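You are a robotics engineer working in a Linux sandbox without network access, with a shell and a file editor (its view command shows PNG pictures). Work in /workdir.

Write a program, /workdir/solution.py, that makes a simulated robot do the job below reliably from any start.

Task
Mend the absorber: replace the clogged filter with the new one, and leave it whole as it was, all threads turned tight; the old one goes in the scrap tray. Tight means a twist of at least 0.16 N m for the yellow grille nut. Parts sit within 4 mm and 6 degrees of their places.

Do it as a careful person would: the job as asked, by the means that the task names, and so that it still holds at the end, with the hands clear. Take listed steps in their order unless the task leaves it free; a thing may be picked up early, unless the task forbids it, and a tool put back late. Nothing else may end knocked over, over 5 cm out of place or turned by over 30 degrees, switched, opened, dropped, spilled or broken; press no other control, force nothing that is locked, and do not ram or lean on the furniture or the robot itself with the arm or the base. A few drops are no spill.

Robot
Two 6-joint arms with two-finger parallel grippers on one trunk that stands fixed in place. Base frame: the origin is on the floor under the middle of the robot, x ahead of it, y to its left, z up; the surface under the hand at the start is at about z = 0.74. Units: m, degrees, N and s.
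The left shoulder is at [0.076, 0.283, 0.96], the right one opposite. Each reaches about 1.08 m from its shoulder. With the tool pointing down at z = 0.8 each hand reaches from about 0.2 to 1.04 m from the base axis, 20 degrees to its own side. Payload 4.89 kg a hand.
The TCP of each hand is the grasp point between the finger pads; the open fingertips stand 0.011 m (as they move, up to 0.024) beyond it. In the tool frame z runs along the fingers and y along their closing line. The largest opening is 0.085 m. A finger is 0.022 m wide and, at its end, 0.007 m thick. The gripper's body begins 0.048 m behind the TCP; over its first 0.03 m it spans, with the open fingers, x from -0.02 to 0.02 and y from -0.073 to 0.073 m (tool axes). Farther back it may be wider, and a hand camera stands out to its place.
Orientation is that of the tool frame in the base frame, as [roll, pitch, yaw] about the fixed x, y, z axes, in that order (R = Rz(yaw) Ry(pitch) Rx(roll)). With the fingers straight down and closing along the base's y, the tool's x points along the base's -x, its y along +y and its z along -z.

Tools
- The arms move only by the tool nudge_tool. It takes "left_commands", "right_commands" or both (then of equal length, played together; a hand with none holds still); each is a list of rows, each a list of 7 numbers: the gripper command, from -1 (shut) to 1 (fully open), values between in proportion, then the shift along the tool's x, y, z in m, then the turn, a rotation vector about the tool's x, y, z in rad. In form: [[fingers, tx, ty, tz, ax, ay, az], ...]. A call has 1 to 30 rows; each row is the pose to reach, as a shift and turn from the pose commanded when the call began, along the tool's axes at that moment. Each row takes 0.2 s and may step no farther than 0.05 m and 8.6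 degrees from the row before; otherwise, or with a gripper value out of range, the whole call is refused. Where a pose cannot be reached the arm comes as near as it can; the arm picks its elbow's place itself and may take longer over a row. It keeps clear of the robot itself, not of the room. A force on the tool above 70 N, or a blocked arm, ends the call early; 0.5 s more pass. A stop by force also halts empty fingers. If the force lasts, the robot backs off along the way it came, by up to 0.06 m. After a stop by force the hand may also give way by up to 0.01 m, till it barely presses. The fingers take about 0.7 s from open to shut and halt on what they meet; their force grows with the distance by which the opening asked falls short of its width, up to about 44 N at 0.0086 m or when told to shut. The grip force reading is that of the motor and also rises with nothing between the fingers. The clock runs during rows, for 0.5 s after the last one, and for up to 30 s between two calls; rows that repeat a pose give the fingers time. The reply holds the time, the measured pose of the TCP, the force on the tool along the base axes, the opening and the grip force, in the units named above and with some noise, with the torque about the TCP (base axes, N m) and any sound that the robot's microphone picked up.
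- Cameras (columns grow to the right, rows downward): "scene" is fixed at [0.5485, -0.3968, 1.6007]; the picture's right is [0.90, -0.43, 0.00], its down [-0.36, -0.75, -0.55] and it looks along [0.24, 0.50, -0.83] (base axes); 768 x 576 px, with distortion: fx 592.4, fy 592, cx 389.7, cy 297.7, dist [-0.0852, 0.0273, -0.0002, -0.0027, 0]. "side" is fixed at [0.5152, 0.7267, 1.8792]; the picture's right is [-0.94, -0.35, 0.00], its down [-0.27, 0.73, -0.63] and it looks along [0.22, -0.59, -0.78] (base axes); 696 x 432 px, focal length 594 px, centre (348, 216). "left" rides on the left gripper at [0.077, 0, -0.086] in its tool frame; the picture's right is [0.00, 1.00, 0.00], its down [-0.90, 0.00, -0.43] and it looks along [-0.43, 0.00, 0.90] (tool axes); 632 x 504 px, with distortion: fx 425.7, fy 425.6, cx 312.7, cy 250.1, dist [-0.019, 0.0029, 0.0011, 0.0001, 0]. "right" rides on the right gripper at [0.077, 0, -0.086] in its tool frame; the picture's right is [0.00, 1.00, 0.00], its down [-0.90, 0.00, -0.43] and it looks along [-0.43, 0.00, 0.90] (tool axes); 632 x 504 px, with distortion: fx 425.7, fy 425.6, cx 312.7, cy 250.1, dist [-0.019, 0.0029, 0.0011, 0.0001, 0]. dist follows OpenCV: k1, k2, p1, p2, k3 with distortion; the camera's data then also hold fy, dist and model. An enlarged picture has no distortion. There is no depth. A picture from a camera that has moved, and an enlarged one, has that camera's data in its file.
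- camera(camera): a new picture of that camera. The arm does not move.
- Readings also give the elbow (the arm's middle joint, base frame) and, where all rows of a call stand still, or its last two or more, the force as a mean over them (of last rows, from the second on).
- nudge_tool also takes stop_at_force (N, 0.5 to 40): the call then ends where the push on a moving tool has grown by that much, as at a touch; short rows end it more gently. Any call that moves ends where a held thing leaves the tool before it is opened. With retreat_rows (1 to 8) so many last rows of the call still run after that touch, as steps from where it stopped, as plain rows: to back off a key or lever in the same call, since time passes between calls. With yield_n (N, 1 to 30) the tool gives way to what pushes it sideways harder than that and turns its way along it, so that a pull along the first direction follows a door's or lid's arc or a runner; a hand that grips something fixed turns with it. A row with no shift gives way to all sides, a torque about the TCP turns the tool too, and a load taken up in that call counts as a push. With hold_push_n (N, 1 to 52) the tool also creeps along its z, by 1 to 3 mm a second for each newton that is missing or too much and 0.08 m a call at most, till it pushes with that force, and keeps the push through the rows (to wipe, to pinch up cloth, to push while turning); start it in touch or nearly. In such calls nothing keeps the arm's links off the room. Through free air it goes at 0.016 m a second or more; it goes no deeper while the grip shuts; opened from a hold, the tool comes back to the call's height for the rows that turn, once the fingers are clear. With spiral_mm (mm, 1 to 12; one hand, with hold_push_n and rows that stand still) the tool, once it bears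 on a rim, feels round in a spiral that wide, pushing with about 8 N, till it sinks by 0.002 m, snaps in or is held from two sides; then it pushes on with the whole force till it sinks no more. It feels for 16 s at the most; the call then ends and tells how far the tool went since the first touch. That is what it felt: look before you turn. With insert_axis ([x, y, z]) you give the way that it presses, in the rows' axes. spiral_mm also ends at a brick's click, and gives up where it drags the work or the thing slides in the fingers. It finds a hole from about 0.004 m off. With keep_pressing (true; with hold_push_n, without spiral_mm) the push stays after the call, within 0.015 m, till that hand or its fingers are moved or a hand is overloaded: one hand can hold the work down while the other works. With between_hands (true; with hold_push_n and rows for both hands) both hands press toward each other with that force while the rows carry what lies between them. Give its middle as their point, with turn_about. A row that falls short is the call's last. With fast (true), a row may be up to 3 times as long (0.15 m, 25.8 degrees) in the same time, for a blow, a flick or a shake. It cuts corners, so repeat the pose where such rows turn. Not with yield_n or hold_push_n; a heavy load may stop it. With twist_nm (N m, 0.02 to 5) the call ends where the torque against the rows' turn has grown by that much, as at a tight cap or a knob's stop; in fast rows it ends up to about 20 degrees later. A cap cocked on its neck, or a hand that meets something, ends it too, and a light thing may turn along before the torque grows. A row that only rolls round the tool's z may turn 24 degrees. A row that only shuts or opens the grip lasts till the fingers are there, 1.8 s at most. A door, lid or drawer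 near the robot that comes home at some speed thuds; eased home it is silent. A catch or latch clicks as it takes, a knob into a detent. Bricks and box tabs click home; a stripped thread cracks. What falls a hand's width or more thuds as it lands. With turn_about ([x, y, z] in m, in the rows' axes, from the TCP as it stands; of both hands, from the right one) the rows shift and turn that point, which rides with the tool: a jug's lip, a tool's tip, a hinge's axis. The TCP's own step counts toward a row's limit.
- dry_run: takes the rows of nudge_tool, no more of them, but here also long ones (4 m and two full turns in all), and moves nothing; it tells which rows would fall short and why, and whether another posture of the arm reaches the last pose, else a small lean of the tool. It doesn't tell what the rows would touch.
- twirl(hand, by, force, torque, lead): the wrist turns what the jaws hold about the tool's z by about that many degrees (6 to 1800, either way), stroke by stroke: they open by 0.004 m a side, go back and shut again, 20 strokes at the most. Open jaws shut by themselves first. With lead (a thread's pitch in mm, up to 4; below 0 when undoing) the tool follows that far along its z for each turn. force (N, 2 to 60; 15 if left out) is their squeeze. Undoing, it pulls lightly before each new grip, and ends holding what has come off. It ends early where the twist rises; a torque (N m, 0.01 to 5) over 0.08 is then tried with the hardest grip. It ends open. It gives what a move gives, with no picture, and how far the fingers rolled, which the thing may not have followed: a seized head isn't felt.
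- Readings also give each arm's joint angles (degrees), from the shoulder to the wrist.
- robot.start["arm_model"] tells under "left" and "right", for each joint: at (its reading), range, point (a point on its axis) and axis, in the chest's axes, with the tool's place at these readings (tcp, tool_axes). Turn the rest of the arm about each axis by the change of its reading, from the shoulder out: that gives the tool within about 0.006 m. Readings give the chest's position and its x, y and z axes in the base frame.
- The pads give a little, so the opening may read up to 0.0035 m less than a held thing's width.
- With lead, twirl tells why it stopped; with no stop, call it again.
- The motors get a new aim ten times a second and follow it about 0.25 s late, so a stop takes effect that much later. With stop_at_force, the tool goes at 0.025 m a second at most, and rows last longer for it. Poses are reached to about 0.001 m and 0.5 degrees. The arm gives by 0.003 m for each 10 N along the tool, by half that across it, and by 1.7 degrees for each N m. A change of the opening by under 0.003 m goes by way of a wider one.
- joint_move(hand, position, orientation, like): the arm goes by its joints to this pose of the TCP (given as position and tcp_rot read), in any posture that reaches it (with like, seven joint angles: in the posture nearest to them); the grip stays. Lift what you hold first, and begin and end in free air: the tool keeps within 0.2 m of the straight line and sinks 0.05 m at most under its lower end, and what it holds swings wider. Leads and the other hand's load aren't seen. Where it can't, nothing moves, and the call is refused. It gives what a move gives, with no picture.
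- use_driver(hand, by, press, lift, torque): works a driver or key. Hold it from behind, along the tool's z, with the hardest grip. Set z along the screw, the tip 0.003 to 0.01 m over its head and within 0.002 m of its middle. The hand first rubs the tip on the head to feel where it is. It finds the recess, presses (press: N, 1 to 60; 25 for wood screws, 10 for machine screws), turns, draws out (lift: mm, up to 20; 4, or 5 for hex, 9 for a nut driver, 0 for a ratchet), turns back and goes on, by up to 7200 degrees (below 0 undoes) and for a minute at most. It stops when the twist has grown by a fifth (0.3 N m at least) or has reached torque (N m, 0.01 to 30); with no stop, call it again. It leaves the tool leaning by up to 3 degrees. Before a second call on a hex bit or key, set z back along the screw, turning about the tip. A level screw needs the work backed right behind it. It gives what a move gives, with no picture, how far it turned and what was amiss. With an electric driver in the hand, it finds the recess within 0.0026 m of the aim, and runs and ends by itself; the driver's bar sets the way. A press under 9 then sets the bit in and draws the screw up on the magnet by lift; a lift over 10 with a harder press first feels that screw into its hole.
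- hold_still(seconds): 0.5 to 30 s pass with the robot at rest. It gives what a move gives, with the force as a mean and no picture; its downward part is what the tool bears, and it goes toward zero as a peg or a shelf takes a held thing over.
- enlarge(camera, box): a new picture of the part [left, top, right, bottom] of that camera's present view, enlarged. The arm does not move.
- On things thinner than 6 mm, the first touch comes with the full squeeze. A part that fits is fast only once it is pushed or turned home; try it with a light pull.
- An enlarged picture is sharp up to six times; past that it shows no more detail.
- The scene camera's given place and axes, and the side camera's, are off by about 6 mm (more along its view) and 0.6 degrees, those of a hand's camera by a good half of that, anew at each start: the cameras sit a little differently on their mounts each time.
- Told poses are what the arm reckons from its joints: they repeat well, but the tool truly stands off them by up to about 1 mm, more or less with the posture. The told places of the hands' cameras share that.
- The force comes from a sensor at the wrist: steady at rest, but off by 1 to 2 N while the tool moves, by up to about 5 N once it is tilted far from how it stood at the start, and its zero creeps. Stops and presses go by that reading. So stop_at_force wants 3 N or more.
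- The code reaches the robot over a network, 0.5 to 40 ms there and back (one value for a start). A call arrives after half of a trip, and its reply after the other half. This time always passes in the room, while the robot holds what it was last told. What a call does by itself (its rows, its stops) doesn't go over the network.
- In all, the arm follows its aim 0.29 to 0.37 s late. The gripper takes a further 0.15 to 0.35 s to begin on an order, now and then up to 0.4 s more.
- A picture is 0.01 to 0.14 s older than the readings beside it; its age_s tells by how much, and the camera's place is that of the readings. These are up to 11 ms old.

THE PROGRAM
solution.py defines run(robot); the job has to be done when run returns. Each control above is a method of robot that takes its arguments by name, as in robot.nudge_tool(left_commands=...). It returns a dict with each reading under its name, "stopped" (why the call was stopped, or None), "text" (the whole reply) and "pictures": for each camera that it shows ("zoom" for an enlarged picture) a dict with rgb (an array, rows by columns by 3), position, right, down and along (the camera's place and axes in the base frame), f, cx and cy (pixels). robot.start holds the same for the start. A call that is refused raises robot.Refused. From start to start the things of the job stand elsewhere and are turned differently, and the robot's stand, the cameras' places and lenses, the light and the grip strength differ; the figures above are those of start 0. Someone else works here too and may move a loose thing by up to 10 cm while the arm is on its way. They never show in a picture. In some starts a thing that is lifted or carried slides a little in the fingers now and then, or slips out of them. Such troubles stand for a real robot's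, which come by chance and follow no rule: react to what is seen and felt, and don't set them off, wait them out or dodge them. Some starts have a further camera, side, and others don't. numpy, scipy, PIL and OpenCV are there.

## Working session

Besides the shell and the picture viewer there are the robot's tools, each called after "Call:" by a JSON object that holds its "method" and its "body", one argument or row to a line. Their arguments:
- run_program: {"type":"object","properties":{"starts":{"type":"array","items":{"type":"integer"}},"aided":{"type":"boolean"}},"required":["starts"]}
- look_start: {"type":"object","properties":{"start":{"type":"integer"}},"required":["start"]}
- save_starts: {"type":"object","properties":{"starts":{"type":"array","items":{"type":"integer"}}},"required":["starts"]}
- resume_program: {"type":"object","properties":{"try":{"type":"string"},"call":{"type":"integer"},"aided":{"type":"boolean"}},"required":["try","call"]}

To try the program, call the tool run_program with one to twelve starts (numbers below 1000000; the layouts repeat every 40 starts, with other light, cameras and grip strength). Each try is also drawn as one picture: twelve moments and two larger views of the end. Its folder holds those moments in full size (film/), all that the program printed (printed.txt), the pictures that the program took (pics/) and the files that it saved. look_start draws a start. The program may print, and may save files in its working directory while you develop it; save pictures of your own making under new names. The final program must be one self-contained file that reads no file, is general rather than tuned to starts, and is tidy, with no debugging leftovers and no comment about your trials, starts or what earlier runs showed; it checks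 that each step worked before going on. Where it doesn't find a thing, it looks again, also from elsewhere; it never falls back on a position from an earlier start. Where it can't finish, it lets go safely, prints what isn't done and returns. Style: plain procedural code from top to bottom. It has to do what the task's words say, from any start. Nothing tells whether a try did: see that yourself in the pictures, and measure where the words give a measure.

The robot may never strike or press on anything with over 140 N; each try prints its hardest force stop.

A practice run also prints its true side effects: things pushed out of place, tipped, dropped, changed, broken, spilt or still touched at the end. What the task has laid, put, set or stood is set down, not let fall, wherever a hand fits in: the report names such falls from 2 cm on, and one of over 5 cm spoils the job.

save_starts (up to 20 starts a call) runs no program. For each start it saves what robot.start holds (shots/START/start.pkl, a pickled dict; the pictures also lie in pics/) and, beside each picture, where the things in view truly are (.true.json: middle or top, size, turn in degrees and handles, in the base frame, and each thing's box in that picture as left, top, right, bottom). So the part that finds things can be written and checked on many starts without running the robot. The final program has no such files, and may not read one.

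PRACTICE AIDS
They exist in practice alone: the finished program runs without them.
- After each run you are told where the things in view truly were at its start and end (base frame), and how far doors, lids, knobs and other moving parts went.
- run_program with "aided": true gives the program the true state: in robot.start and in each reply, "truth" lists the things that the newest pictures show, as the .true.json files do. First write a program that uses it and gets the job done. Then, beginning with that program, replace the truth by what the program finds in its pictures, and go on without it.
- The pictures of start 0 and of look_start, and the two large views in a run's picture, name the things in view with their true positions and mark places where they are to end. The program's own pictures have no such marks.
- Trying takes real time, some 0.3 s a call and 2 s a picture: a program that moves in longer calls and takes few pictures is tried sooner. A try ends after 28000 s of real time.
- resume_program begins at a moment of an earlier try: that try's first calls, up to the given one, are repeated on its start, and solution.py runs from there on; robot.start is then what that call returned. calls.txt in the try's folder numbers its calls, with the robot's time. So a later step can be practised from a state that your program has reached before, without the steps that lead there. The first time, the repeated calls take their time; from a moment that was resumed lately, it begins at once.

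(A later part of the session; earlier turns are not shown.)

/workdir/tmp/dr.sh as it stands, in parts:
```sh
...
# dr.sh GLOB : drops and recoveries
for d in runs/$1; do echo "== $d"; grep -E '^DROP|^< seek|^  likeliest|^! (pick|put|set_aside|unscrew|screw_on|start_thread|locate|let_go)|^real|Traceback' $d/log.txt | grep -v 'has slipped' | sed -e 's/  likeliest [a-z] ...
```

Call:
{"method": "run_program", "body": {
  "starts": [60,47,76,101,105,110,113,122,126,131,134,139],
  "aided": true
}}

```text
start 60: the program ran to its end; ended at 3206 s after 884 calls; force stops 0; side effects: absorber nut1 on the floor; picture: runs/024_start60/film.png
truly, at the start (base frame, m): new filter middle [1.005, 0.025, 0.761], turned -90.0 degrees; white dust filter middle [0.92, 0.22, 0.817], turned -90.0 degrees; blue grille middle [0.92, 0.22, 0.837], turned -90.0 degrees; yellow grille nut middle [0.92, 0.293, 0.839], turned -90.0 degrees; yellow grille nut middle [0.92, 0.147, 0.839], turned -90.0 degrees; scrap tray top [0.838, -0.05, 0.756], turned -90.0 degrees; absorber housing middle [0.92, 0.22, 0.795], turned -90.0 degrees; absorber work board middle [0.91, 0.22, 0.75], turned -90.0 degrees
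truly, at the end (base frame, m): new filter middle [1.005, 0.025, 0.761], turned -90.0 degrees; white dust filter middle [0.92, 0.22, 0.817], turned -90.0 degrees; blue grille middle [0.92, 0.22, 0.837], turned -90.0 degrees; yellow grille nut middle [0.789, 0.26, 0.76], turned 60.0 degrees; yellow grille nut middle [0.378, 0.767, 0.014], turned 91.0 degrees; scrap tray top [0.838, -0.05, 0.756], turned -90.0 degrees
Starting over with the right nut: the right nut has slipped out of the fingers.
Starting over with the right nut: the right nut is not to be seen.
Starting over with the right nut: the right nut is not to be seen.
Starting over with the right nut: the right nut is not to be seen.
Starting over with the right nut: the right nut is not to be seen.
Starting over with the right nut: the right nut is not to be seen.
Starting over with the right nut: the right nut is not to be seen.
Starting over with the right nut: the right nut is not to be seen.
Starting over with the right nut: the right nut is not to be seen.
Starting over with the right nut: the right nut is not to be seen.
Starting over with the right nut: the right nut is not to be seen.
Starting over with the right nut: the right nut is not to be seen.
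Starting over with the right nut: the right nut is not to be seen.
Starting over with the right nut: the right nut is not to be seen.
Starting over with the right nut: the right nut is not to be seen.
Starting over with the right nut: the right nut is not to be seen.
Starting over with the right nut: the right nut is not to be seen.
Starting over with the right nut: the right nut is not to be seen.
Stopped: the right nut is not to be seen.
Not done: right nut to the mat, grille to the mat, dust filter to the mat, clogged filter to the tray, new filter to the housing, dust filter to the housing, grille to the housing, right nut to the housing, left nut to the housing.

start 47: the program ran to its end; ended at 1260 s after 556 calls; force stops 0; side effects: none; picture: runs/024_start47/film.png
truly, at the start (base frame, m): new filter middle [0.955, -0.075, 0.761], turned -90.0 degrees; white dust filter middle [0.87, 0.12, 0.817], turned -90.0 degrees; blue grille middle [0.87, 0.12, 0.837], turned -90.0 degrees; yellow grille nut middle [0.87, 0.193, 0.839], turned -90.0 degrees; yellow grille nut middle [0.87, 0.047, 0.839], turned -90.0 degrees; scrap tray top [0.788, -0.15, 0.756], turned -90.0 degrees; absorber housing middle [0.87, 0.12, 0.795], turned -90.0 degrees; absorber work board middle [0.86, 0.12, 0.75], turned -90.0 degrees; scrap tray middle [0.788, -0.15, 0.763], turned -90.0 degrees
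truly, at the end (base frame, m): new filter middle [0.872, 0.118, 0.799], turned -90.0 degrees; white dust filter middle [0.871, 0.118, 0.817], turned -90.0 degrees; blue grille middle [0.871, 0.119, 0.837], turned -90.0 degrees; yellow grille nut middle [0.871, 0.192, 0.839], turned -39.0 degrees; yellow grille nut middle [0.871, 0.046, 0.839], turned 55.0 degrees; clogged filter middle [0.788, -0.15, 0.765], turned -90.0 degrees; scrap tray top [0.788, -0.15, 0.756], turned -90.0 degrees; absorber housing middle [0.871, 0.119, 0.795], turned -90.0 degrees; absorber work board middle [0.86, 0.12, 0.75], turned -90.0 degrees; absorber leaflet middle [1.18, 0.074, 0.873], turned -78.0 degrees; scrap tray middle [0.788, -0.15, 0.763], turned -90.0 degrees; clothes brush middle [1.155, 0.43, 0.757], turned -170.0 degrees
Starting over with the left nut: the left nut has slipped out of the fingers.
Starting over with the right nut: the right nut has slipped out of the fingers.
Starting over with the right nut: the right nut has slipped out of the fingers.
Starting over with the left nut: the left nut has slipped out of the fingers.
The filter is changed, the absorber is whole and both nuts are tight.
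probe right nut [-0.23, -0.16, -0.19, -0.14, -0.09, -0.09, -0.16, -0.29, -0.23, -0.21, -0.22, -0.19, -0.21, -0.19]
probe left nut [0.29]

start 76: the program ran to its end; ended at 1321 s after 560 calls; force stops 0; side effects: none; picture: runs/024_start76/film.png
truly, at the start (base frame, m): new filter middle [0.957, 0.04, 0.761], turned -90.0 degrees; white dust filter middle [0.87, 0.22, 0.817], turned -90.0 degrees; blue grille middle [0.87, 0.22, 0.837], turned -90.0 degrees; yellow grille nut middle [0.87, 0.293, 0.839], turned -90.0 degrees; yellow grille nut middle [0.87, 0.147, 0.839], turned -90.0 degrees; scrap tray top [0.788, -0.05, 0.756], turned -90.0 degrees; scrap tray middle [0.788, -0.05, 0.763], turned -90.0 degrees
truly, at the end (base frame, m): new filter middle [0.871, 0.219, 0.799], turned -90.0 degrees; white dust filter middle [0.871, 0.22, 0.817], turned -90.0 degrees; blue grille middle [0.871, 0.219, 0.837], turned -90.0 degrees; yellow grille nut middle [0.871, 0.292, 0.839], turned 92.0 degrees; yellow grille nut middle [0.87, 0.146, 0.839], turned -160.0 degrees; clogged filter middle [0.788, -0.051, 0.765], turned -90.0 degrees; scrap tray top [0.788, -0.05, 0.756], turned -90.0 degrees; absorber housing middle [0.871, 0.219, 0.795], turned -90.0 degrees; absorber work board middle [0.86, 0.22, 0.75], turned -90.0 degrees; absorber leaflet middle [1.17, 0.221, 0.873], turned -100.0 degrees; scrap tray middle [0.788, -0.05, 0.763], turned -90.0 degrees; clothes brush middle [1.155, 0.53, 0.757], turned -170.0 degrees
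Starting over with the left nut: the left nut has slipped out of the fingers.
Starting over with the right nut: the right nut has slipped out of the fingers.
Starting over with the right nut: there is no room on the mat for the right nut.
Starting over with the right nut: there is no room on the mat for the right nut.
Starting over with the right nut: there is no room on the mat for the right nut.
Starting over with the right nut: there is no room on the mat for the right nut.
Starting over with the right nut: there is no room on the mat for the right nut.
Starting over with the right nut: there is no room on the mat for the right nut.
Starting over with the left nut: the left nut has slipped out of the fingers.
The filter is changed, the absorber is whole and both nuts are tight.
probe right nut [-0.21, -0.2, -0.17, -0.12, -0.1, -0.1, -0.13, -0.07, -0.1, -0.06, -0.06, -0.05, -0.05, -0.03]
probe left nut [0.13, 0.18, -0.03, 0.11, 0.09, 0.15, 0.3]

start 101: the program ran to its end; ended at 1435 s after 608 calls; force stops 0; side effects: none; picture: runs/024_start101/film.png
truly, at the start (base frame, m): new filter middle [1.005, 0.025, 0.761], turned -90.0 degrees; white dust filter middle [0.92, 0.22, 0.817], turned -90.0 degrees; blue grille middle [0.92, 0.22, 0.837], turned -90.0 degrees; yellow grille nut middle [0.92, 0.293, 0.839], turned -90.0 degrees; yellow grille nut middle [0.92, 0.147, 0.839], turned -90.0 degrees; scrap tray top [0.838, -0.05, 0.756], turned -90.0 degrees; scrap tray middle [0.838, -0.05, 0.763], turned -90.0 degrees; absorber housing middle [0.92, 0.22, 0.795], turned -90.0 degrees; absorber work board middle [0.91, 0.22, 0.75], turned -90.0 degrees
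truly, at the end (base frame, m): new filter middle [0.921, 0.219, 0.799], turned -90.0 degrees; white dust filter middle [0.92, 0.219, 0.817], turned -90.0 degrees; blue grille middle [0.92, 0.22, 0.837], turned -90.0 degrees; yellow grille nut middle [0.92, 0.292, 0.839], turned -3.0 degrees; yellow grille nut middle [0.92, 0.146, 0.839], turned 161.0 degrees; clogged filter middle [0.838, -0.051, 0.765], turned -90.0 degrees; scrap tray top [0.838, -0.05, 0.756], turned -90.0 degrees; absorber housing middle [0.92, 0.219, 0.795], turned -90.0 degrees; absorber work board middle [0.91, 0.22, 0.75], turned -90.0 degrees; absorber leaflet middle [1.201, 0.201, 0.873], turned -87.0 degrees; scrap tray middle [0.838, -0.05, 0.763], turned -90.0 degrees; clothes brush middle [1.205, 0.53, 0.757], turned -170.0 degrees
Starting over with the left nut: the left nut has slipped out of the fingers.
Starting over with the right nut: the right nut has slipped out of the fingers.
Starting over with the right nut: the fingers met something on their way to the right nut.
Starting over with the right nut: the right nut did not come up with the fingers.
Starting over with the new filter: the new filter has slipped out of the fingers.
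Starting over with the right nut: the right nut has slipped out of the fingers.
Starting over with the left nut: the left nut has slipped out of the fingers.
The filter is changed, the absorber is whole and both nuts are tight.
probe right nut [-0.2, -0.2, -0.17, -0.21, -0.17, -0.08, -0.08, -0.16, -0.11, -0.07, -0.09, -0.05, -0.09, -0.06]
probe left nut [0.33]

start 105: the program ran to its end; ended at 1415 s after 611 calls; force stops 0; side effects: none; picture: runs/024_start105/film.png
truly, at the start (base frame, m): new filter middle [0.955, -0.025, 0.761], turned -90.0 degrees; white dust filter middle [0.87, 0.17, 0.817], turned -90.0 degrees; blue grille middle [0.87, 0.17, 0.837], turned -90.0 degrees; yellow grille nut middle [0.87, 0.243, 0.839], turned -90.0 degrees; yellow grille nut middle [0.87, 0.097, 0.839], turned -90.0 degrees; scrap tray top [0.788, -0.1, 0.756], turned -90.0 degrees; absorber housing middle [0.87, 0.17, 0.795], turned -90.0 degrees; scrap tray middle [0.788, -0.1, 0.763], turned -90.0 degrees; absorber work board middle [0.86, 0.17, 0.75], turned -90.0 degrees
truly, at the end (base frame, m): new filter middle [0.872, 0.169, 0.799], turned -90.0 degrees; white dust filter middle [0.871, 0.169, 0.817], turned -90.0 degrees; blue grille middle [0.955, 0.436, 0.762], turned -100.0 degrees; yellow grille nut middle [0.738, 0.21, 0.76], turned -100.0 degrees; yellow grille nut middle [0.739, 0.126, 0.76], turned 114.0 degrees; clogged filter middle [0.789, -0.1, 0.765], turned -90.0 degrees; scrap tray top [0.788, -0.1, 0.756], turned -90.0 degrees
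Starting over with the left nut: the left nut has slipped out of the fingers.
Starting over with the left nut: the left nut has slipped out of the fingers.
Starting over with the right nut: the right nut has slipped out of the fingers.
Starting over with the dust filter: the dust filter has slipped out of the fingers.
Starting over with the grille: the grille has slipped out of the fingers.
Starting over with the grille: the grille does not come to rest where it is set.
Starting over with the grille: the grille is no longer where it was seen.
Stopped: the grille is no longer where it was seen.
Not done: grille to the housing, right nut to the housing, left nut to the housing.

start 110: the program ran to its end; ended at 1523 s after 645 calls; force stops 0; side effects: none; picture: runs/024_start110/film.png
truly, at the start (base frame, m): new filter middle [0.905, 0.025, 0.761], turned -90.0 degrees; white dust filter middle [0.82, 0.22, 0.817], turned -90.0 degrees; blue grille middle [0.82, 0.22, 0.837], turned -90.0 degrees; yellow grille nut middle [0.82, 0.293, 0.839], turned -90.0 degrees; yellow grille nut middle [0.82, 0.147, 0.839], turned -90.0 degrees; scrap tray top [0.738, -0.05, 0.756], turned -90.0 degrees; scrap tray middle [0.738, -0.05, 0.763], turned -90.0 degrees
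truly, at the end (base frame, m): new filter middle [0.821, 0.219, 0.799], turned -90.0 degrees; white dust filter middle [0.82, 0.219, 0.817], turned -90.0 degrees; blue grille middle [0.821, 0.219, 0.837], turned -90.0 degrees; yellow grille nut middle [0.82, 0.292, 0.839], turned -24.0 degrees; yellow grille nut middle [0.82, 0.146, 0.839], turned 21.0 degrees; clogged filter middle [0.738, -0.05, 0.765], turned -90.0 degrees; scrap tray top [0.738, -0.05, 0.756], turned -90.0 degrees; absorber housing middle [0.82, 0.219, 0.795], turned -90.0 degrees; absorber work board middle [0.81, 0.22, 0.75], turned -90.0 degrees; absorber leaflet middle [1.094, 0.22, 0.873], turned -88.0 degrees; scrap tray middle [0.738, -0.05, 0.763], turned -90.0 degrees; clothes brush middle [1.105, 0.53, 0.757], turned -170.0 degrees
Starting over with the left nut: the left nut has slipped out of the fingers.
Starting over with the right nut: the right nut has slipped out of the fingers.
Starting over with the right nut: there is no room on the mat for the right nut.
Starting over with the right nut: there is no room on the mat for the right nut.
Starting over with the right nut: there is no room on the mat for the right nut.
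Starting over with the right nut: there is no room on the mat for the right nut.
Starting over with the right nut: there is no room on the mat for the right nut.
Starting over with the dust filter: the dust filter has slipped out of the fingers.
Starting over with the right nut: the right nut has slipped out of the fingers.
Starting over with the left nut: the left nut has slipped out of the fingers.
The filter is changed, the absorber is whole and both nuts are tight.
probe right nut [-0.22, -0.19, -0.13, -0.17, -0.13, -0.16, -0.15, -0.16, -0.14, -0.12, -0.12, -0.06, -0.06, -0.06]
probe left nut [0.16, 0.12, 0.16, 0.23, 0.26, 0.32]

start 113: the program ran to its end; ended at 4102 s after 1169 calls; force stops 0; side effects: absorber nut1 on the floor; picture: runs/024_start113/film.png
truly, at the start (base frame, m): new filter middle [0.955, -0.175, 0.761], turned -90.0 degrees; white dust filter middle [0.87, 0.02, 0.817], turned -90.0 degrees; blue grille middle [0.87, 0.02, 0.837], turned -90.0 degrees; yellow grille nut middle [0.87, 0.093, 0.839], turned -90.0 degrees; yellow grille nut middle [0.87, -0.053, 0.839], turned -90.0 degrees; scrap tray top [0.788, -0.25, 0.756], turned -90.0 degrees; absorber housing middle [0.87, 0.02, 0.795], turned -90.0 degrees; scrap tray middle [0.788, -0.25, 0.763], turned -90.0 degrees
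truly, at the end (base frame, m): new filter middle [0.871, 0.02, 0.799], turned -90.0 degrees; white dust filter middle [0.87, 0.02, 0.817], turned -90.0 degrees; blue grille middle [0.87, 0.021, 0.837], turned -90.0 degrees; yellow grille nut middle [0.739, 0.06, 0.76], turned 14.0 degrees; yellow grille nut middle [0.611, 0.922, 0.008], turned -71.0 degrees; clogged filter middle [0.789, -0.249, 0.765], turned -90.0 degrees; scrap tray top [0.788, -0.25, 0.756], turned -90.0 degrees; teal t-shirt middle [0.779, 0.636, 0.778], its own corners (two of the hem, then the upper outer ends) [[0.787, 0.757, 0.746], [0.768, 0.609, 0.745], [0.836, 0.63, 0.745], [0.803, 0.673, 0.75]], the middle of its top edge [0.805, 0.678, 0.77], 18% lying open; laundry basket middle [0.775, 0.64, 0.78], turned -90.0 degrees
Starting over with the left nut: the left nut has slipped out of the fingers.
Starting over with the right nut: the right nut has slipped out of the fingers.
Starting over with the grille: the grille has slipped out of the fingers.
Starting over with the dust filter: the dust filter has slipped out of the fingers.
Starting over with the right nut: the right nut has slipped out of the fingers.
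Starting over with the right nut: the right nut is not to be seen.
Starting over with the right nut: the right nut is not to be seen.
Starting over with the right nut: the right nut is not to be seen.
Starting over with the right nut: the right nut is not to be seen.
Starting over with the right nut: the right nut is not to be seen.
Starting over with the right nut: the right nut is not to be seen.
Starting over with the right nut: the right nut is not to be seen.
Starting over with the right nut: the right nut is not to be seen.
Starting over with the right nut: the right nut is not to be seen.
Starting over with the right nut: the right nut is not to be seen.
Starting over with the right nut: the right nut is not to be seen.
Starting over with the right nut: the right nut is not to be seen.
Starting over with the right nut: the right nut is not to be seen.
Starting over with the right nut: the right nut is not to be seen.
Starting over with the right nut: the right nut is not to be seen.
Starting over with the right nut: the right nut is not to be seen.
Starting over with the right nut: the right nut is not to be seen.
Stopped: the right nut is not to be seen.
Not done: right nut to the housing, left nut to the housing.

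start 122: the program ran to its end; ended at 1465 s after 596 calls; force stops 0; side effects: none; picture: runs/024_start122/film.png
truly, at the start (base frame, m): new filter middle [0.919, -0.097, 0.761], turned -88.0 degrees; white dust filter middle [0.82, 0.07, 0.817], turned -90.0 degrees; blue grille middle [0.82, 0.07, 0.837], turned -90.0 degrees; yellow grille nut middle [0.82, 0.143, 0.839], turned -90.0 degrees; yellow grille nut middle [0.82, -0.003, 0.839], turned -90.0 degrees; scrap tray top [0.738, -0.2, 0.756], turned -90.0 degrees; scrap tray middle [0.738, -0.2, 0.763], turned -90.0 degrees
truly, at the end (base frame, m): new filter middle [0.82, 0.069, 0.799], turned -90.0 degrees; white dust filter middle [0.82, 0.069, 0.817], turned -91.0 degrees; blue grille middle [0.82, 0.07, 0.837], turned -90.0 degrees; yellow grille nut middle [0.82, 0.142, 0.839], turned -57.0 degrees; yellow grille nut middle [0.82, -0.004, 0.839], turned -157.0 degrees; clogged filter middle [0.739, -0.2, 0.765], turned -90.0 degrees; scrap tray top [0.738, -0.2, 0.756], turned -90.0 degrees; absorber housing middle [0.82, 0.069, 0.795], turned -90.0 degrees; absorber work board middle [0.81, 0.07, 0.75], turned -90.0 degrees; absorber leaflet middle [1.106, 0.084, 0.873], turned -91.0 degrees; scrap tray middle [0.738, -0.2, 0.763], turned -90.0 degrees; clothes brush middle [1.105, 0.38, 0.757], turned -170.0 degrees
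Starting over with the left nut: the left nut has slipped out of the fingers.
Starting over with the right nut: the right nut has slipped out of the fingers.
Starting over with the new filter: the new filter is no longer where it was seen.
Starting over with the right nut: the right nut has slipped out of the fingers.
Starting over with the left nut: the left nut has slipped out of the fingers.
The filter is changed, the absorber is whole and both nuts are tight.
probe right nut [-0.22, -0.2, -0.19, -0.15, -0.1, -0.19, -0.19, -0.27, -0.08, -0.16, -0.18, -0.17, -0.18, -0.12]
probe left nut [0.32]

start 126: the program ran to its end; ended at 1086 s after 490 calls; force stops 0; side effects: none; picture: runs/024_start126/film.png
truly, at the start (base frame, m): new filter middle [0.89, -0.072, 0.761], turned 177.0 degrees; white dust filter middle [0.82, 0.17, 0.817], turned -90.0 degrees; blue grille middle [0.82, 0.17, 0.837], turned -90.0 degrees; yellow grille nut middle [0.82, 0.243, 0.839], turned -90.0 degrees; yellow grille nut middle [0.82, 0.097, 0.839], turned -90.0 degrees; scrap tray top [0.738, -0.1, 0.756], turned -90.0 degrees; scrap tray middle [0.738, -0.1, 0.763], turned -90.0 degrees; absorber housing middle [0.82, 0.17, 0.795], turned -90.0 degrees; absorber work board middle [0.81, 0.17, 0.75], turned -90.0 degrees
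truly, at the end (base frame, m): new filter middle [0.82, 0.17, 0.799], turned 90.0 degrees; white dust filter middle [0.821, 0.17, 0.817], turned -90.0 degrees; blue grille middle [0.821, 0.17, 0.837], turned -90.0 degrees; yellow grille nut middle [0.82, 0.242, 0.839], turned 37.0 degrees; yellow grille nut middle [0.82, 0.096, 0.839], turned 59.0 degrees; clogged filter middle [0.738, -0.101, 0.765], turned -90.0 degrees; scrap tray top [0.738, -0.1, 0.756], turned -90.0 degrees; absorber housing middle [0.82, 0.169, 0.795], turned -90.0 degrees; absorber work board middle [0.81, 0.17, 0.75], turned -90.0 degrees; absorber leaflet middle [1.116, 0.129, 0.873], turned -84.0 degrees; scrap tray middle [0.738, -0.1, 0.763], turned -90.0 degrees; clothes brush middle [1.105, 0.48, 0.757], turned -170.0 degrees
Starting over with the left nut: the left nut has slipped out of the fingers.
Starting over with the right nut: the right nut has slipped out of the fingers.
Starting over with the right nut: the right nut has slipped out of the fingers.
Starting over with the left nut: the left nut has slipped out of the fingers.
The filter is changed, the absorber is whole and both nuts are tight.
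probe right nut [-0.17, -0.18, -0.15, -0.14, -0.19, -0.19, -0.18, -0.14, -0.23, -0.2, -0.12, -0.13, -0.11, -0.15]
probe left nut [0.21, 0.24, 0.34]

start 131: the program ran to its end; ended at 1162 s after 544 calls; force stops 0; side effects: none; picture: runs/024_start131/film.png
truly, at the start (base frame, m): new filter middle [0.955, 0.025, 0.761], turned -90.0 degrees; white dust filter middle [0.87, 0.22, 0.817], turned -90.0 degrees; blue grille middle [0.87, 0.22, 0.837], turned -90.0 degrees; yellow grille nut middle [0.87, 0.293, 0.839], turned -90.0 degrees; yellow grille nut middle [0.87, 0.147, 0.839], turned -90.0 degrees; scrap tray top [0.788, -0.05, 0.756], turned -90.0 degrees; scrap tray middle [0.788, -0.05, 0.763], turned -90.0 degrees
truly, at the end (base frame, m): new filter middle [0.871, 0.22, 0.799], turned -91.0 degrees; white dust filter middle [0.871, 0.22, 0.817], turned -90.0 degrees; blue grille middle [0.871, 0.22, 0.837], turned -90.0 degrees; yellow grille nut middle [0.871, 0.292, 0.839], turned 60.0 degrees; yellow grille nut middle [0.87, 0.146, 0.839], turned 173.0 degrees; clogged filter middle [0.789, -0.05, 0.765], turned -90.0 degrees; scrap tray top [0.788, -0.05, 0.756], turned -90.0 degrees; absorber housing middle [0.87, 0.219, 0.795], turned -90.0 degrees; absorber work board middle [0.86, 0.22, 0.75], turned -90.0 degrees; absorber leaflet middle [1.176, 0.194, 0.873], turned -93.0 degrees; scrap tray middle [0.788, -0.05, 0.763], turned -90.0 degrees; clothes brush middle [1.155, 0.53, 0.757], turned -170.0 degrees
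Starting over with the left nut: the left nut has slipped out of the fingers.
Starting over with the right nut: the right nut has slipped out of the fingers.
Starting over with the new filter: the fingers shut to 0.0027 m, which is not the new filter.
Starting over with the new filter: the new filter has slipped out of the fingers.
Starting over with the right nut: the right nut has slipped out of the fingers.
Starting over with the left nut: the left nut has slipped out of the fingers.
The filter is changed, the absorber is whole and both nuts are tight.
probe right nut [-0.26, -0.25, -0.25, -0.22, -0.19, -0.15, -0.12, -0.15, -0.16, -0.18, -0.12, -0.14, -0.09, -0.12]
probe left nut [0.16, 0.2, 0.17, 0.14, 0.07, 0.13, 0.18, 0.3]

start 134: the program ran to its end; ended at 1244 s after 553 calls; force stops 0; side effects: none; picture: runs/024_start134/film.png
truly, at the start (base frame, m): new filter middle [0.894, -0.003, 0.761], turned 10.0 degrees; white dust filter middle [0.82, 0.22, 0.817], turned -90.0 degrees; blue grille middle [0.82, 0.22, 0.837], turned -90.0 degrees; yellow grille nut middle [0.82, 0.293, 0.839], turned -90.0 degrees; yellow grille nut middle [0.82, 0.147, 0.839], turned -90.0 degrees; scrap tray top [0.738, -0.05, 0.756], turned -90.0 degrees; scrap tray middle [0.738, -0.05, 0.763], turned -90.0 degrees
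truly, at the end (base frame, m): new filter middle [0.819, 0.218, 0.799], turned -90.0 degrees; white dust filter middle [0.819, 0.218, 0.817], turned -90.0 degrees; blue grille middle [0.821, 0.22, 0.837], turned -90.0 degrees; yellow grille nut middle [0.82, 0.292, 0.839], turned -73.0 degrees; yellow grille nut middle [0.82, 0.146, 0.839], turned 110.0 degrees; clogged filter middle [0.738, -0.05, 0.765], turned -90.0 degrees; scrap tray top [0.738, -0.05, 0.756], turned -90.0 degrees; absorber housing middle [0.82, 0.219, 0.795], turned -90.0 degrees; absorber work board middle [0.81, 0.22, 0.75], turned -90.0 degrees; absorber leaflet middle [1.125, 0.234, 0.873], turned -87.0 degrees; scrap tray middle [0.738, -0.05, 0.763], turned -90.0 degrees; clothes brush middle [1.105, 0.53, 0.757], turned -170.0 degrees
Starting over with the right nut: the right nut has slipped out of the fingers.
Starting over with the dust filter: the dust filter has slipped out of the fingers.
Starting over with the dust filter: the dust filter has slipped out of the fingers.
Starting over with the grille: the grille did not come up with the fingers.
Starting over with the grille: the grille did not come up with the fingers.
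Starting over with the grille: the grille has slipped out of the fingers.
Starting over with the right nut: the right nut has slipped out of the fingers.
The filter is changed, the absorber is whole and both nuts are tight.
probe right nut [-0.18, -0.17, -0.23, -0.19, -0.18, -0.12, -0.1, -0.07, -0.13, -0.1, -0.1, -0.1, -0.07, -0.06]
probe left nut [0.33]

start 139: the program ran to its end; ended at 1600 s after 641 calls; force stops 0; side effects: none; picture: runs/024_start139/film.png
truly, at the start (base frame, m): new filter middle [0.902, -0.146, 0.761], turned -172.0 degrees; white dust filter middle [0.82, 0.07, 0.817], turned -90.0 degrees; blue grille middle [0.82, 0.07, 0.837], turned -90.0 degrees; yellow grille nut middle [0.82, 0.143, 0.839], turned -90.0 degrees; yellow grille nut middle [0.82, -0.003, 0.839], turned -90.0 degrees; scrap tray top [0.738, -0.2, 0.756], turned -90.0 degrees; scrap tray middle [0.738, -0.2, 0.763], turned -90.0 degrees; absorber housing middle [0.82, 0.07, 0.795], turned -90.0 degrees
truly, at the end (base frame, m): new filter middle [0.82, 0.068, 0.799], turned 90.0 degrees; white dust filter middle [0.82, 0.069, 0.817], turned -90.0 degrees; blue grille middle [0.82, 0.069, 0.837], turned -90.0 degrees; yellow grille nut middle [0.82, 0.142, 0.839], turned 2.0 degrees; yellow grille nut middle [0.819, -0.004, 0.839], turned 34.0 degrees; clogged filter middle [0.738, -0.2, 0.765], turned -90.0 degrees; scrap tray top [0.738, -0.2, 0.756], turned -90.0 degrees; absorber housing middle [0.82, 0.069, 0.795], turned -90.0 degrees; absorber work board middle [0.81, 0.07, 0.75], turned -90.0 degrees; absorber leaflet middle [1.125, 0.11, 0.873], turned -91.0 degrees; scrap tray middle [0.738, -0.2, 0.763], turned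 -90.0 degrees; clothes brush middle [1.105, 0.38, 0.757], turned -170.0 degrees
Starting over with the left nut: the left nut has slipped out of the fingers.
Starting over with the right nut: the right nut has slipped out of the fingers.
Starting over with the right nut: there is no room on the mat for the right nut.
Starting over with the right nut: the right nut has slipped out of the fingers.
Starting over with the right nut: the right nut has slipped out of the fingers.
Starting over with the left nut: the left nut has slipped out of the fingers.
Starting over with the left nut: the fingers shut to 0.0000 m, which is not the left nut.
The filter is changed, the absorber is whole and both nuts are tight.
probe right nut [-0.29, -0.15, -0.19, -0.2, -0.12, -0.11, -0.16, -0.15, -0.14, -0.1, -0.05, -0.1, -0.02, -0.03]
probe left nut [0.22, 0.22, 0.34]
```

```bash
cd /workdir; for s in 47 76 101 110 122 126 131 134 139; do echo "== $s"; grep -E 'recognise left nut' runs/024_start$s/log.txt | tail -1 | sed 's/.*\] T\[/T[/'; done; awk '/^> tighten/{p=1} p{print} /^< tighten/{if(p)p=0}' runs/024_start76/log.txt | cut -c1-150 | tail -40
```

```text
== 47
T[0.871, 0.192, 0.839] yaw -39.0 tilt 0 T[0.871, 0.046, 0.839] yaw 42.0 tilt 0 0.1s
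== 76
T[0.871, 0.293, 0.839] yaw 93.0 tilt 0 T[0.87, 0.147, 0.839] yaw 173.0 tilt 0 0.1s
== 101
T[0.92, 0.292, 0.839] yaw -2.0 tilt 0 T[0.92, 0.146, 0.839] yaw 135.0 tilt 0 0.1s
== 110
T[0.82, 0.292, 0.839] yaw -23.0 tilt 0 T[0.82, 0.146, 0.839] yaw -6.0 tilt 0 0.1s
== 122
T[0.82, 0.142, 0.839] yaw -57.0 tilt 0 T[0.82, -0.004, 0.839] yaw -172.0 tilt 0 0.1s
== 126
T[0.82, 0.242, 0.839] yaw 37.0 tilt 0 T[0.82, 0.096, 0.839] yaw 42.0 tilt 0 0.2s
== 131
T[0.871, 0.292, 0.839] yaw 61.0 tilt 0 T[0.87, 0.146, 0.839] yaw 146.0 tilt 0 0.4s
== 134
T[0.82, 0.292, 0.839] yaw -71.0 tilt 0 T[0.82, 0.146, 0.839] yaw 82.0 tilt 0 0.2s
== 139
T[0.82, 0.142, 0.839] yaw 6.0 tilt 0 T[0.819, -0.004, 0.839] yaw 8.0 tilt 0 0.1s
> tighten left -0.04
   431 t1088 l n1 [0.8693 0.1449 0.8574] yaw -128.7 lean -0.1 -0.2 F[0.2, -0.8, 0.1] Tz0.16 w0.0268 q6 -119  
   432 t1089 l n1 [0.8693 0.1449 0.8574] yaw -133.7 lean -0.1 -0.1 F[0.4, -0.2, 0.4] Tz0.21 w0.0268 q6 -124  
   433 t1090 l n1 [0.8693 0.1449 0.8574] yaw -135.6 lean -0.1 -0.1 F[0.4, 0.4, 0.1] Tz0.17 w0.0268 q6 -126  
   434 t1091 l n1 [0.8693 0.1449 0.8573] yaw -140.7 lean -0.2 -0.1 F[0.0, 0.0, 1.0] Tz0.29 w0.0268 q6 -131  
   435 t1092 l n1 [0.8692 0.1449 0.8573] yaw -142.5 lean -0.2 -0.1 F[-0.4, 0.2, 0.4] Tz0.29 w0.0268 q6 -133  
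< tighten True
> tighten left 0.0
   512 t1257 l n1 [0.8707 0.2914 0.8574] yaw -114.3 lean 0.0 -0.2 F[0.3, 1.1, -0.1] Tz0.17 w0.0272 q6 -115  
   513 t1257 l n1 [0.8707 0.2914 0.8574] yaw -119.2 lean 0.0 -0.1 F[0.5, 1.0, 0.3] Tz0.23 w0.0272 q6 -120  
   514 t1258 l n1 [0.8707 0.2914 0.8574] yaw -124.3 lean 0.0 -0.1 F[0.6, 0.7, -0.4] Tz0.27 w0.0272 q6 -125  
   515 t1259 l n1 [0.8707 0.2914 0.8574] yaw -126.0 lean 0.0 -0.1 F[0.0, 1.6, 0.0] Tz0.29 w0.0272 q6 -126  
   516 t1260 l n1 [0.8707 0.2914 0.8574] yaw -128.2 lean 0.0 -0.1 F[1.0, -0.4, -0.6] Tz0.24 w0.0272 q6 -129  
   517 t1261 l n1 [0.8707 0.2914 0.8573] yaw -132.9 lean 0.0 -0.1 F[-0.2, 0.0, -0.5] Tz0.41 w0.0272 q6 -133  
   518 t1262 l n1 [0.8707 0.2914 0.8573] yaw -134.9 lean 0.0 -0.1 F[-0.2, -0.1, -0.1] Tz0.39 w0.0272 q6 -135  
< tighten True
```

```bash
cd /workdir && F='^DROP|^< seek|^  plan|^! (pick|put|set_aside|unscrew|screw_on|start_thread|locate|let_go)|Traceback|^< (put|in_place|locate)'; echo == 76; grep -n -E "$F" runs/024_start76/log.txt | sed -e 's/ yaw [-0-9.]* tilt/ t/g' | cut -c1-230 | sed -n '/DROP right nut/,$p' | head -22; echo == 105; grep -n -E "$F" runs/024_start105/log.txt | sed -e 's/ yaw [-0-9.]* tilt/ t/g' | cut -c1-230 | sed -n '/slipped.*grille\|grille has slipped/,$p' | head -44
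```

```text
== 76
223:DROP right nut row 10 of 22
227:! put the right nut has slipped out of the fingers
228:! set_aside the right nut has slipped out of the fingers
242:< seek right nut [0.7202 0.1313 0.7666] yaw 25.6 lean 38.9 -81.2 tilt 90.0 centre [0.7274 0.1348 0.7666] T[0.739, 0.26, 0.76] t 0 T[0.728, 0.136, 0.766] t 90
243:  plan right nut mat ('left', '[0.0143 0.0000 0.0075] yaw 0.0 lean 0.0 50.0', 0.028, '[0.7375 0.1754 0.7688] yaw -120.4 lean 0.0 0.0', 'tilts 40 50') 0.6s
252:! set_aside there is no room on the mat for the right nut
255:! set_aside there is no room on the mat for the right nut
269:< seek right nut [0.7204 0.1313 0.7666] yaw 26.0 lean 39.4 -80.9 tilt 90.0 centre [0.7276 0.1348 0.7666] T[0.739, 0.26, 0.76] t 0 T[0.728, 0.136, 0.766] t 90
270:  plan right nut mat ('left', '[0.0143 0.0000 0.0075] yaw 0.0 lean 0.0 50.0', 0.028, '[0.7375 0.1754 0.7688] yaw -120.4 lean 0.0 0.0', 'tilts 40 50') 2.3s
279:! set_aside there is no room on the mat for the right nut
282:! set_aside there is no room on the mat for the right nut
296:< seek right nut [0.7205 0.1318 0.7666] yaw 26.1 lean 39.6 -80.8 tilt 90.0 centre [0.7277 0.1353 0.7666] T[0.739, 0.26, 0.76] t 0 T[0.728, 0.136, 0.766] t 90
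297:  plan right nut mat ('right', '[0.0143 0.0000 0.0075] yaw 0.0 lean 0.0 50.0', 0.028, '[0.7375 0.1754 0.7688] yaw 149.6 lean 0.0 0.0', 'tilts 40 50') 1.0s
306:! set_aside there is no room on the mat for the right nut
310:! set_aside there is no room on the mat for the right nut
324:< seek right nut [0.7197 0.1305 0.7666] yaw -153.5 lean 40.2 -80.5 tilt 90.0 centre [0.7269 0.134  0.7666] T[0.739, 0.26, 0.76] t 0 T[0.727, 0.135, 0.766] t 90
325:  plan right nut mat ('left', '[-0.0143 0.0000 0.0075] yaw 180.0 lean -0.0 -50.0', 0.028, '[0.7375 0.1754 0.7688] yaw 59.6 lean 0.0 0.0', 'tilts 40 50') 3.5s
334:! set_aside there is no room on the mat for the right nut
337:! set_aside there is no room on the mat for the right nut
351:< seek right nut [0.7199 0.1311 0.7666] yaw -154.1 lean 39.4 -80.9 tilt 90.0 centre [0.7271 0.1346 0.7666] T[0.739, 0.26, 0.76] t 0 T[0.728, 0.136, 0.766] t 90
352:  plan right nut mat ('left', '[-0.0143 0.0000 0.0075] yaw 180.0 lean -0.0 -50.0', 0.028, '[0.7375 0.1754 0.7688] yaw 59.6 lean 0.0 0.0', 'tilts 40 50') 1.3s
361:! set_aside there is no room on the mat for the right nut
== 105
614:! put the grille has slipped out of the fingers
628:< seek grille [0.8695 0.1687 0.8318] yaw 0.0 lean 0.0 0.0 tilt 0.0 centre [0.8695 0.1687 0.8298] T[0.87, 0.169, 0.837] t 0
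629:  plan grille housing ('left', '[0.0000 0.0000 0.0261] yaw -90.0 lean 0.0 0.0', 0.0128, '[0.8703 0.1689 0.8318] yaw -0.3 lean 0.0 0.0', 'tilts 0 0') 0.2s
643:< seek housing [1.0639 0.0772 0.8383] yaw -9.6 lean -13.0 -58.5 tilt 59.9 centre [1.0955 0.0701 0.8195] T[0.87, 0.169, 0.795] t 0
644:< locate [1.0639 0.0772 0.8383] yaw -9.6 lean -13.0 -58.5
732:< put False
752:< put True
770:< seek grille [0.9558 0.4363 0.7568] yaw -9.4 lean 0.0 0.0 tilt 0.0 centre [0.9558 0.4363 0.7548] T[0.956, 0.437, 0.762] t 0
771:  plan grille housing None 0.1s
772:  plan grille mat ('left', '[0.0000 0.0000 0.0261] yaw 90.0 lean 0.0 0.0', 0.0128, '[0.9556 0.4368 0.7568] yaw -9.6 lean 0.0 0.0', 'tilts 0 0') 0.2s
801:< put True
807:< locate [0.9556 0.4366 0.7568] yaw -9.7 lean 0.0 0.0
809:< in_place False
810:  plan grille housing None 0.2s
811:  plan grille mat ('left', '[0.0000 0.0000 0.0261] yaw 90.0 lean 0.0 0.0', 0.0128, '[0.9556 0.4368 0.7568] yaw -9.6 lean 0.0 0.0', 'tilts 0 0') 0.3s
816:! pick the grille is no longer where it was seen
835:< seek grille [0.9270 0.5027 0.7568] yaw -9.5 lean 0.0 0.0 tilt 0.0 centre [0.927  0.5027 0.7548] T[0.927, 0.503, 0.762] t 0
836:  plan grille housing None 0.1s
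837:  plan grille mat ('left', '[-0.0000 -0.0120 0.0261] yaw -90.0 lean 0.0 0.0', 0.0128, '[0.9556 0.4368 0.7568] yaw -9.6 lean 0.0 0.0', 'tilts 0 0') 0.2s
868:< put True
874:< locate [0.9558 0.4363 0.7568] yaw -9.8 lean 0.0 0.0
876:< in_place False
877:  plan grille housing None 0.2s
878:  plan grille mat ('left', '[0.0000 0.0120 0.0261] yaw 90.0 lean 0.0 0.0', 0.0128, '[0.9556 0.4368 0.7568] yaw -9.6 lean 0.0 0.0', 'tilts 0 0') 0.4s
907:< put True
913:< locate [0.9558 0.4368 0.7568] yaw -9.7 lean 0.0 0.0
915:< in_place False
916:  plan grille housing None 0.1s
917:  plan grille mat ('left', '[0.0000 0.0000 0.0261] yaw 90.0 lean 0.0 0.0', 0.0128, '[0.9556 0.4368 0.7568] yaw -9.6 lean 0.0 0.0', 'tilts 0 0') 0.2s
946:< put True
952:< locate [0.9552 0.4366 0.7568] yaw -9.7 lean 0.0 0.0
954:< in_place False
955:  plan grille housing None 0.2s
956:  plan grille mat ('left', '[0.0000 0.0000 0.0261] yaw -90.0 lean 0.0 0.0', 0.0128, '[0.9556 0.4368 0.7568] yaw -9.6 lean 0.0 0.0', 'tilts 0 0') 0.2s
985:< put True
991:< locate [0.9556 0.4362 0.7568] yaw -9.8 lean 0.0 0.0
993:< in_place False
994:  plan grille housing None 0.1s
995:  plan grille mat ('left', '[0.0000 0.0120 0.0261] yaw 90.0 lean 0.0 0.0', 0.0128, '[0.9556 0.4368 0.7568] yaw -9.6 lean 0.0 0.0', 'tilts 0 0') 0.2s
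1024:< put True
1030:< locate [0.9557 0.4366 0.7568] yaw -9.6 lean 0.0 0.0
1032:< in_place False
1033:  plan grille housing None 0.1s
1034:  plan grille mat ('left', '[0.0000 0.0000 0.0261] yaw -90.0 lean 0.0 0.0', 0.0128, '[0.9556 0.4368 0.7568] yaw -9.6 lean 0.0 0.0', 'tilts 0 0') 0.2s
```

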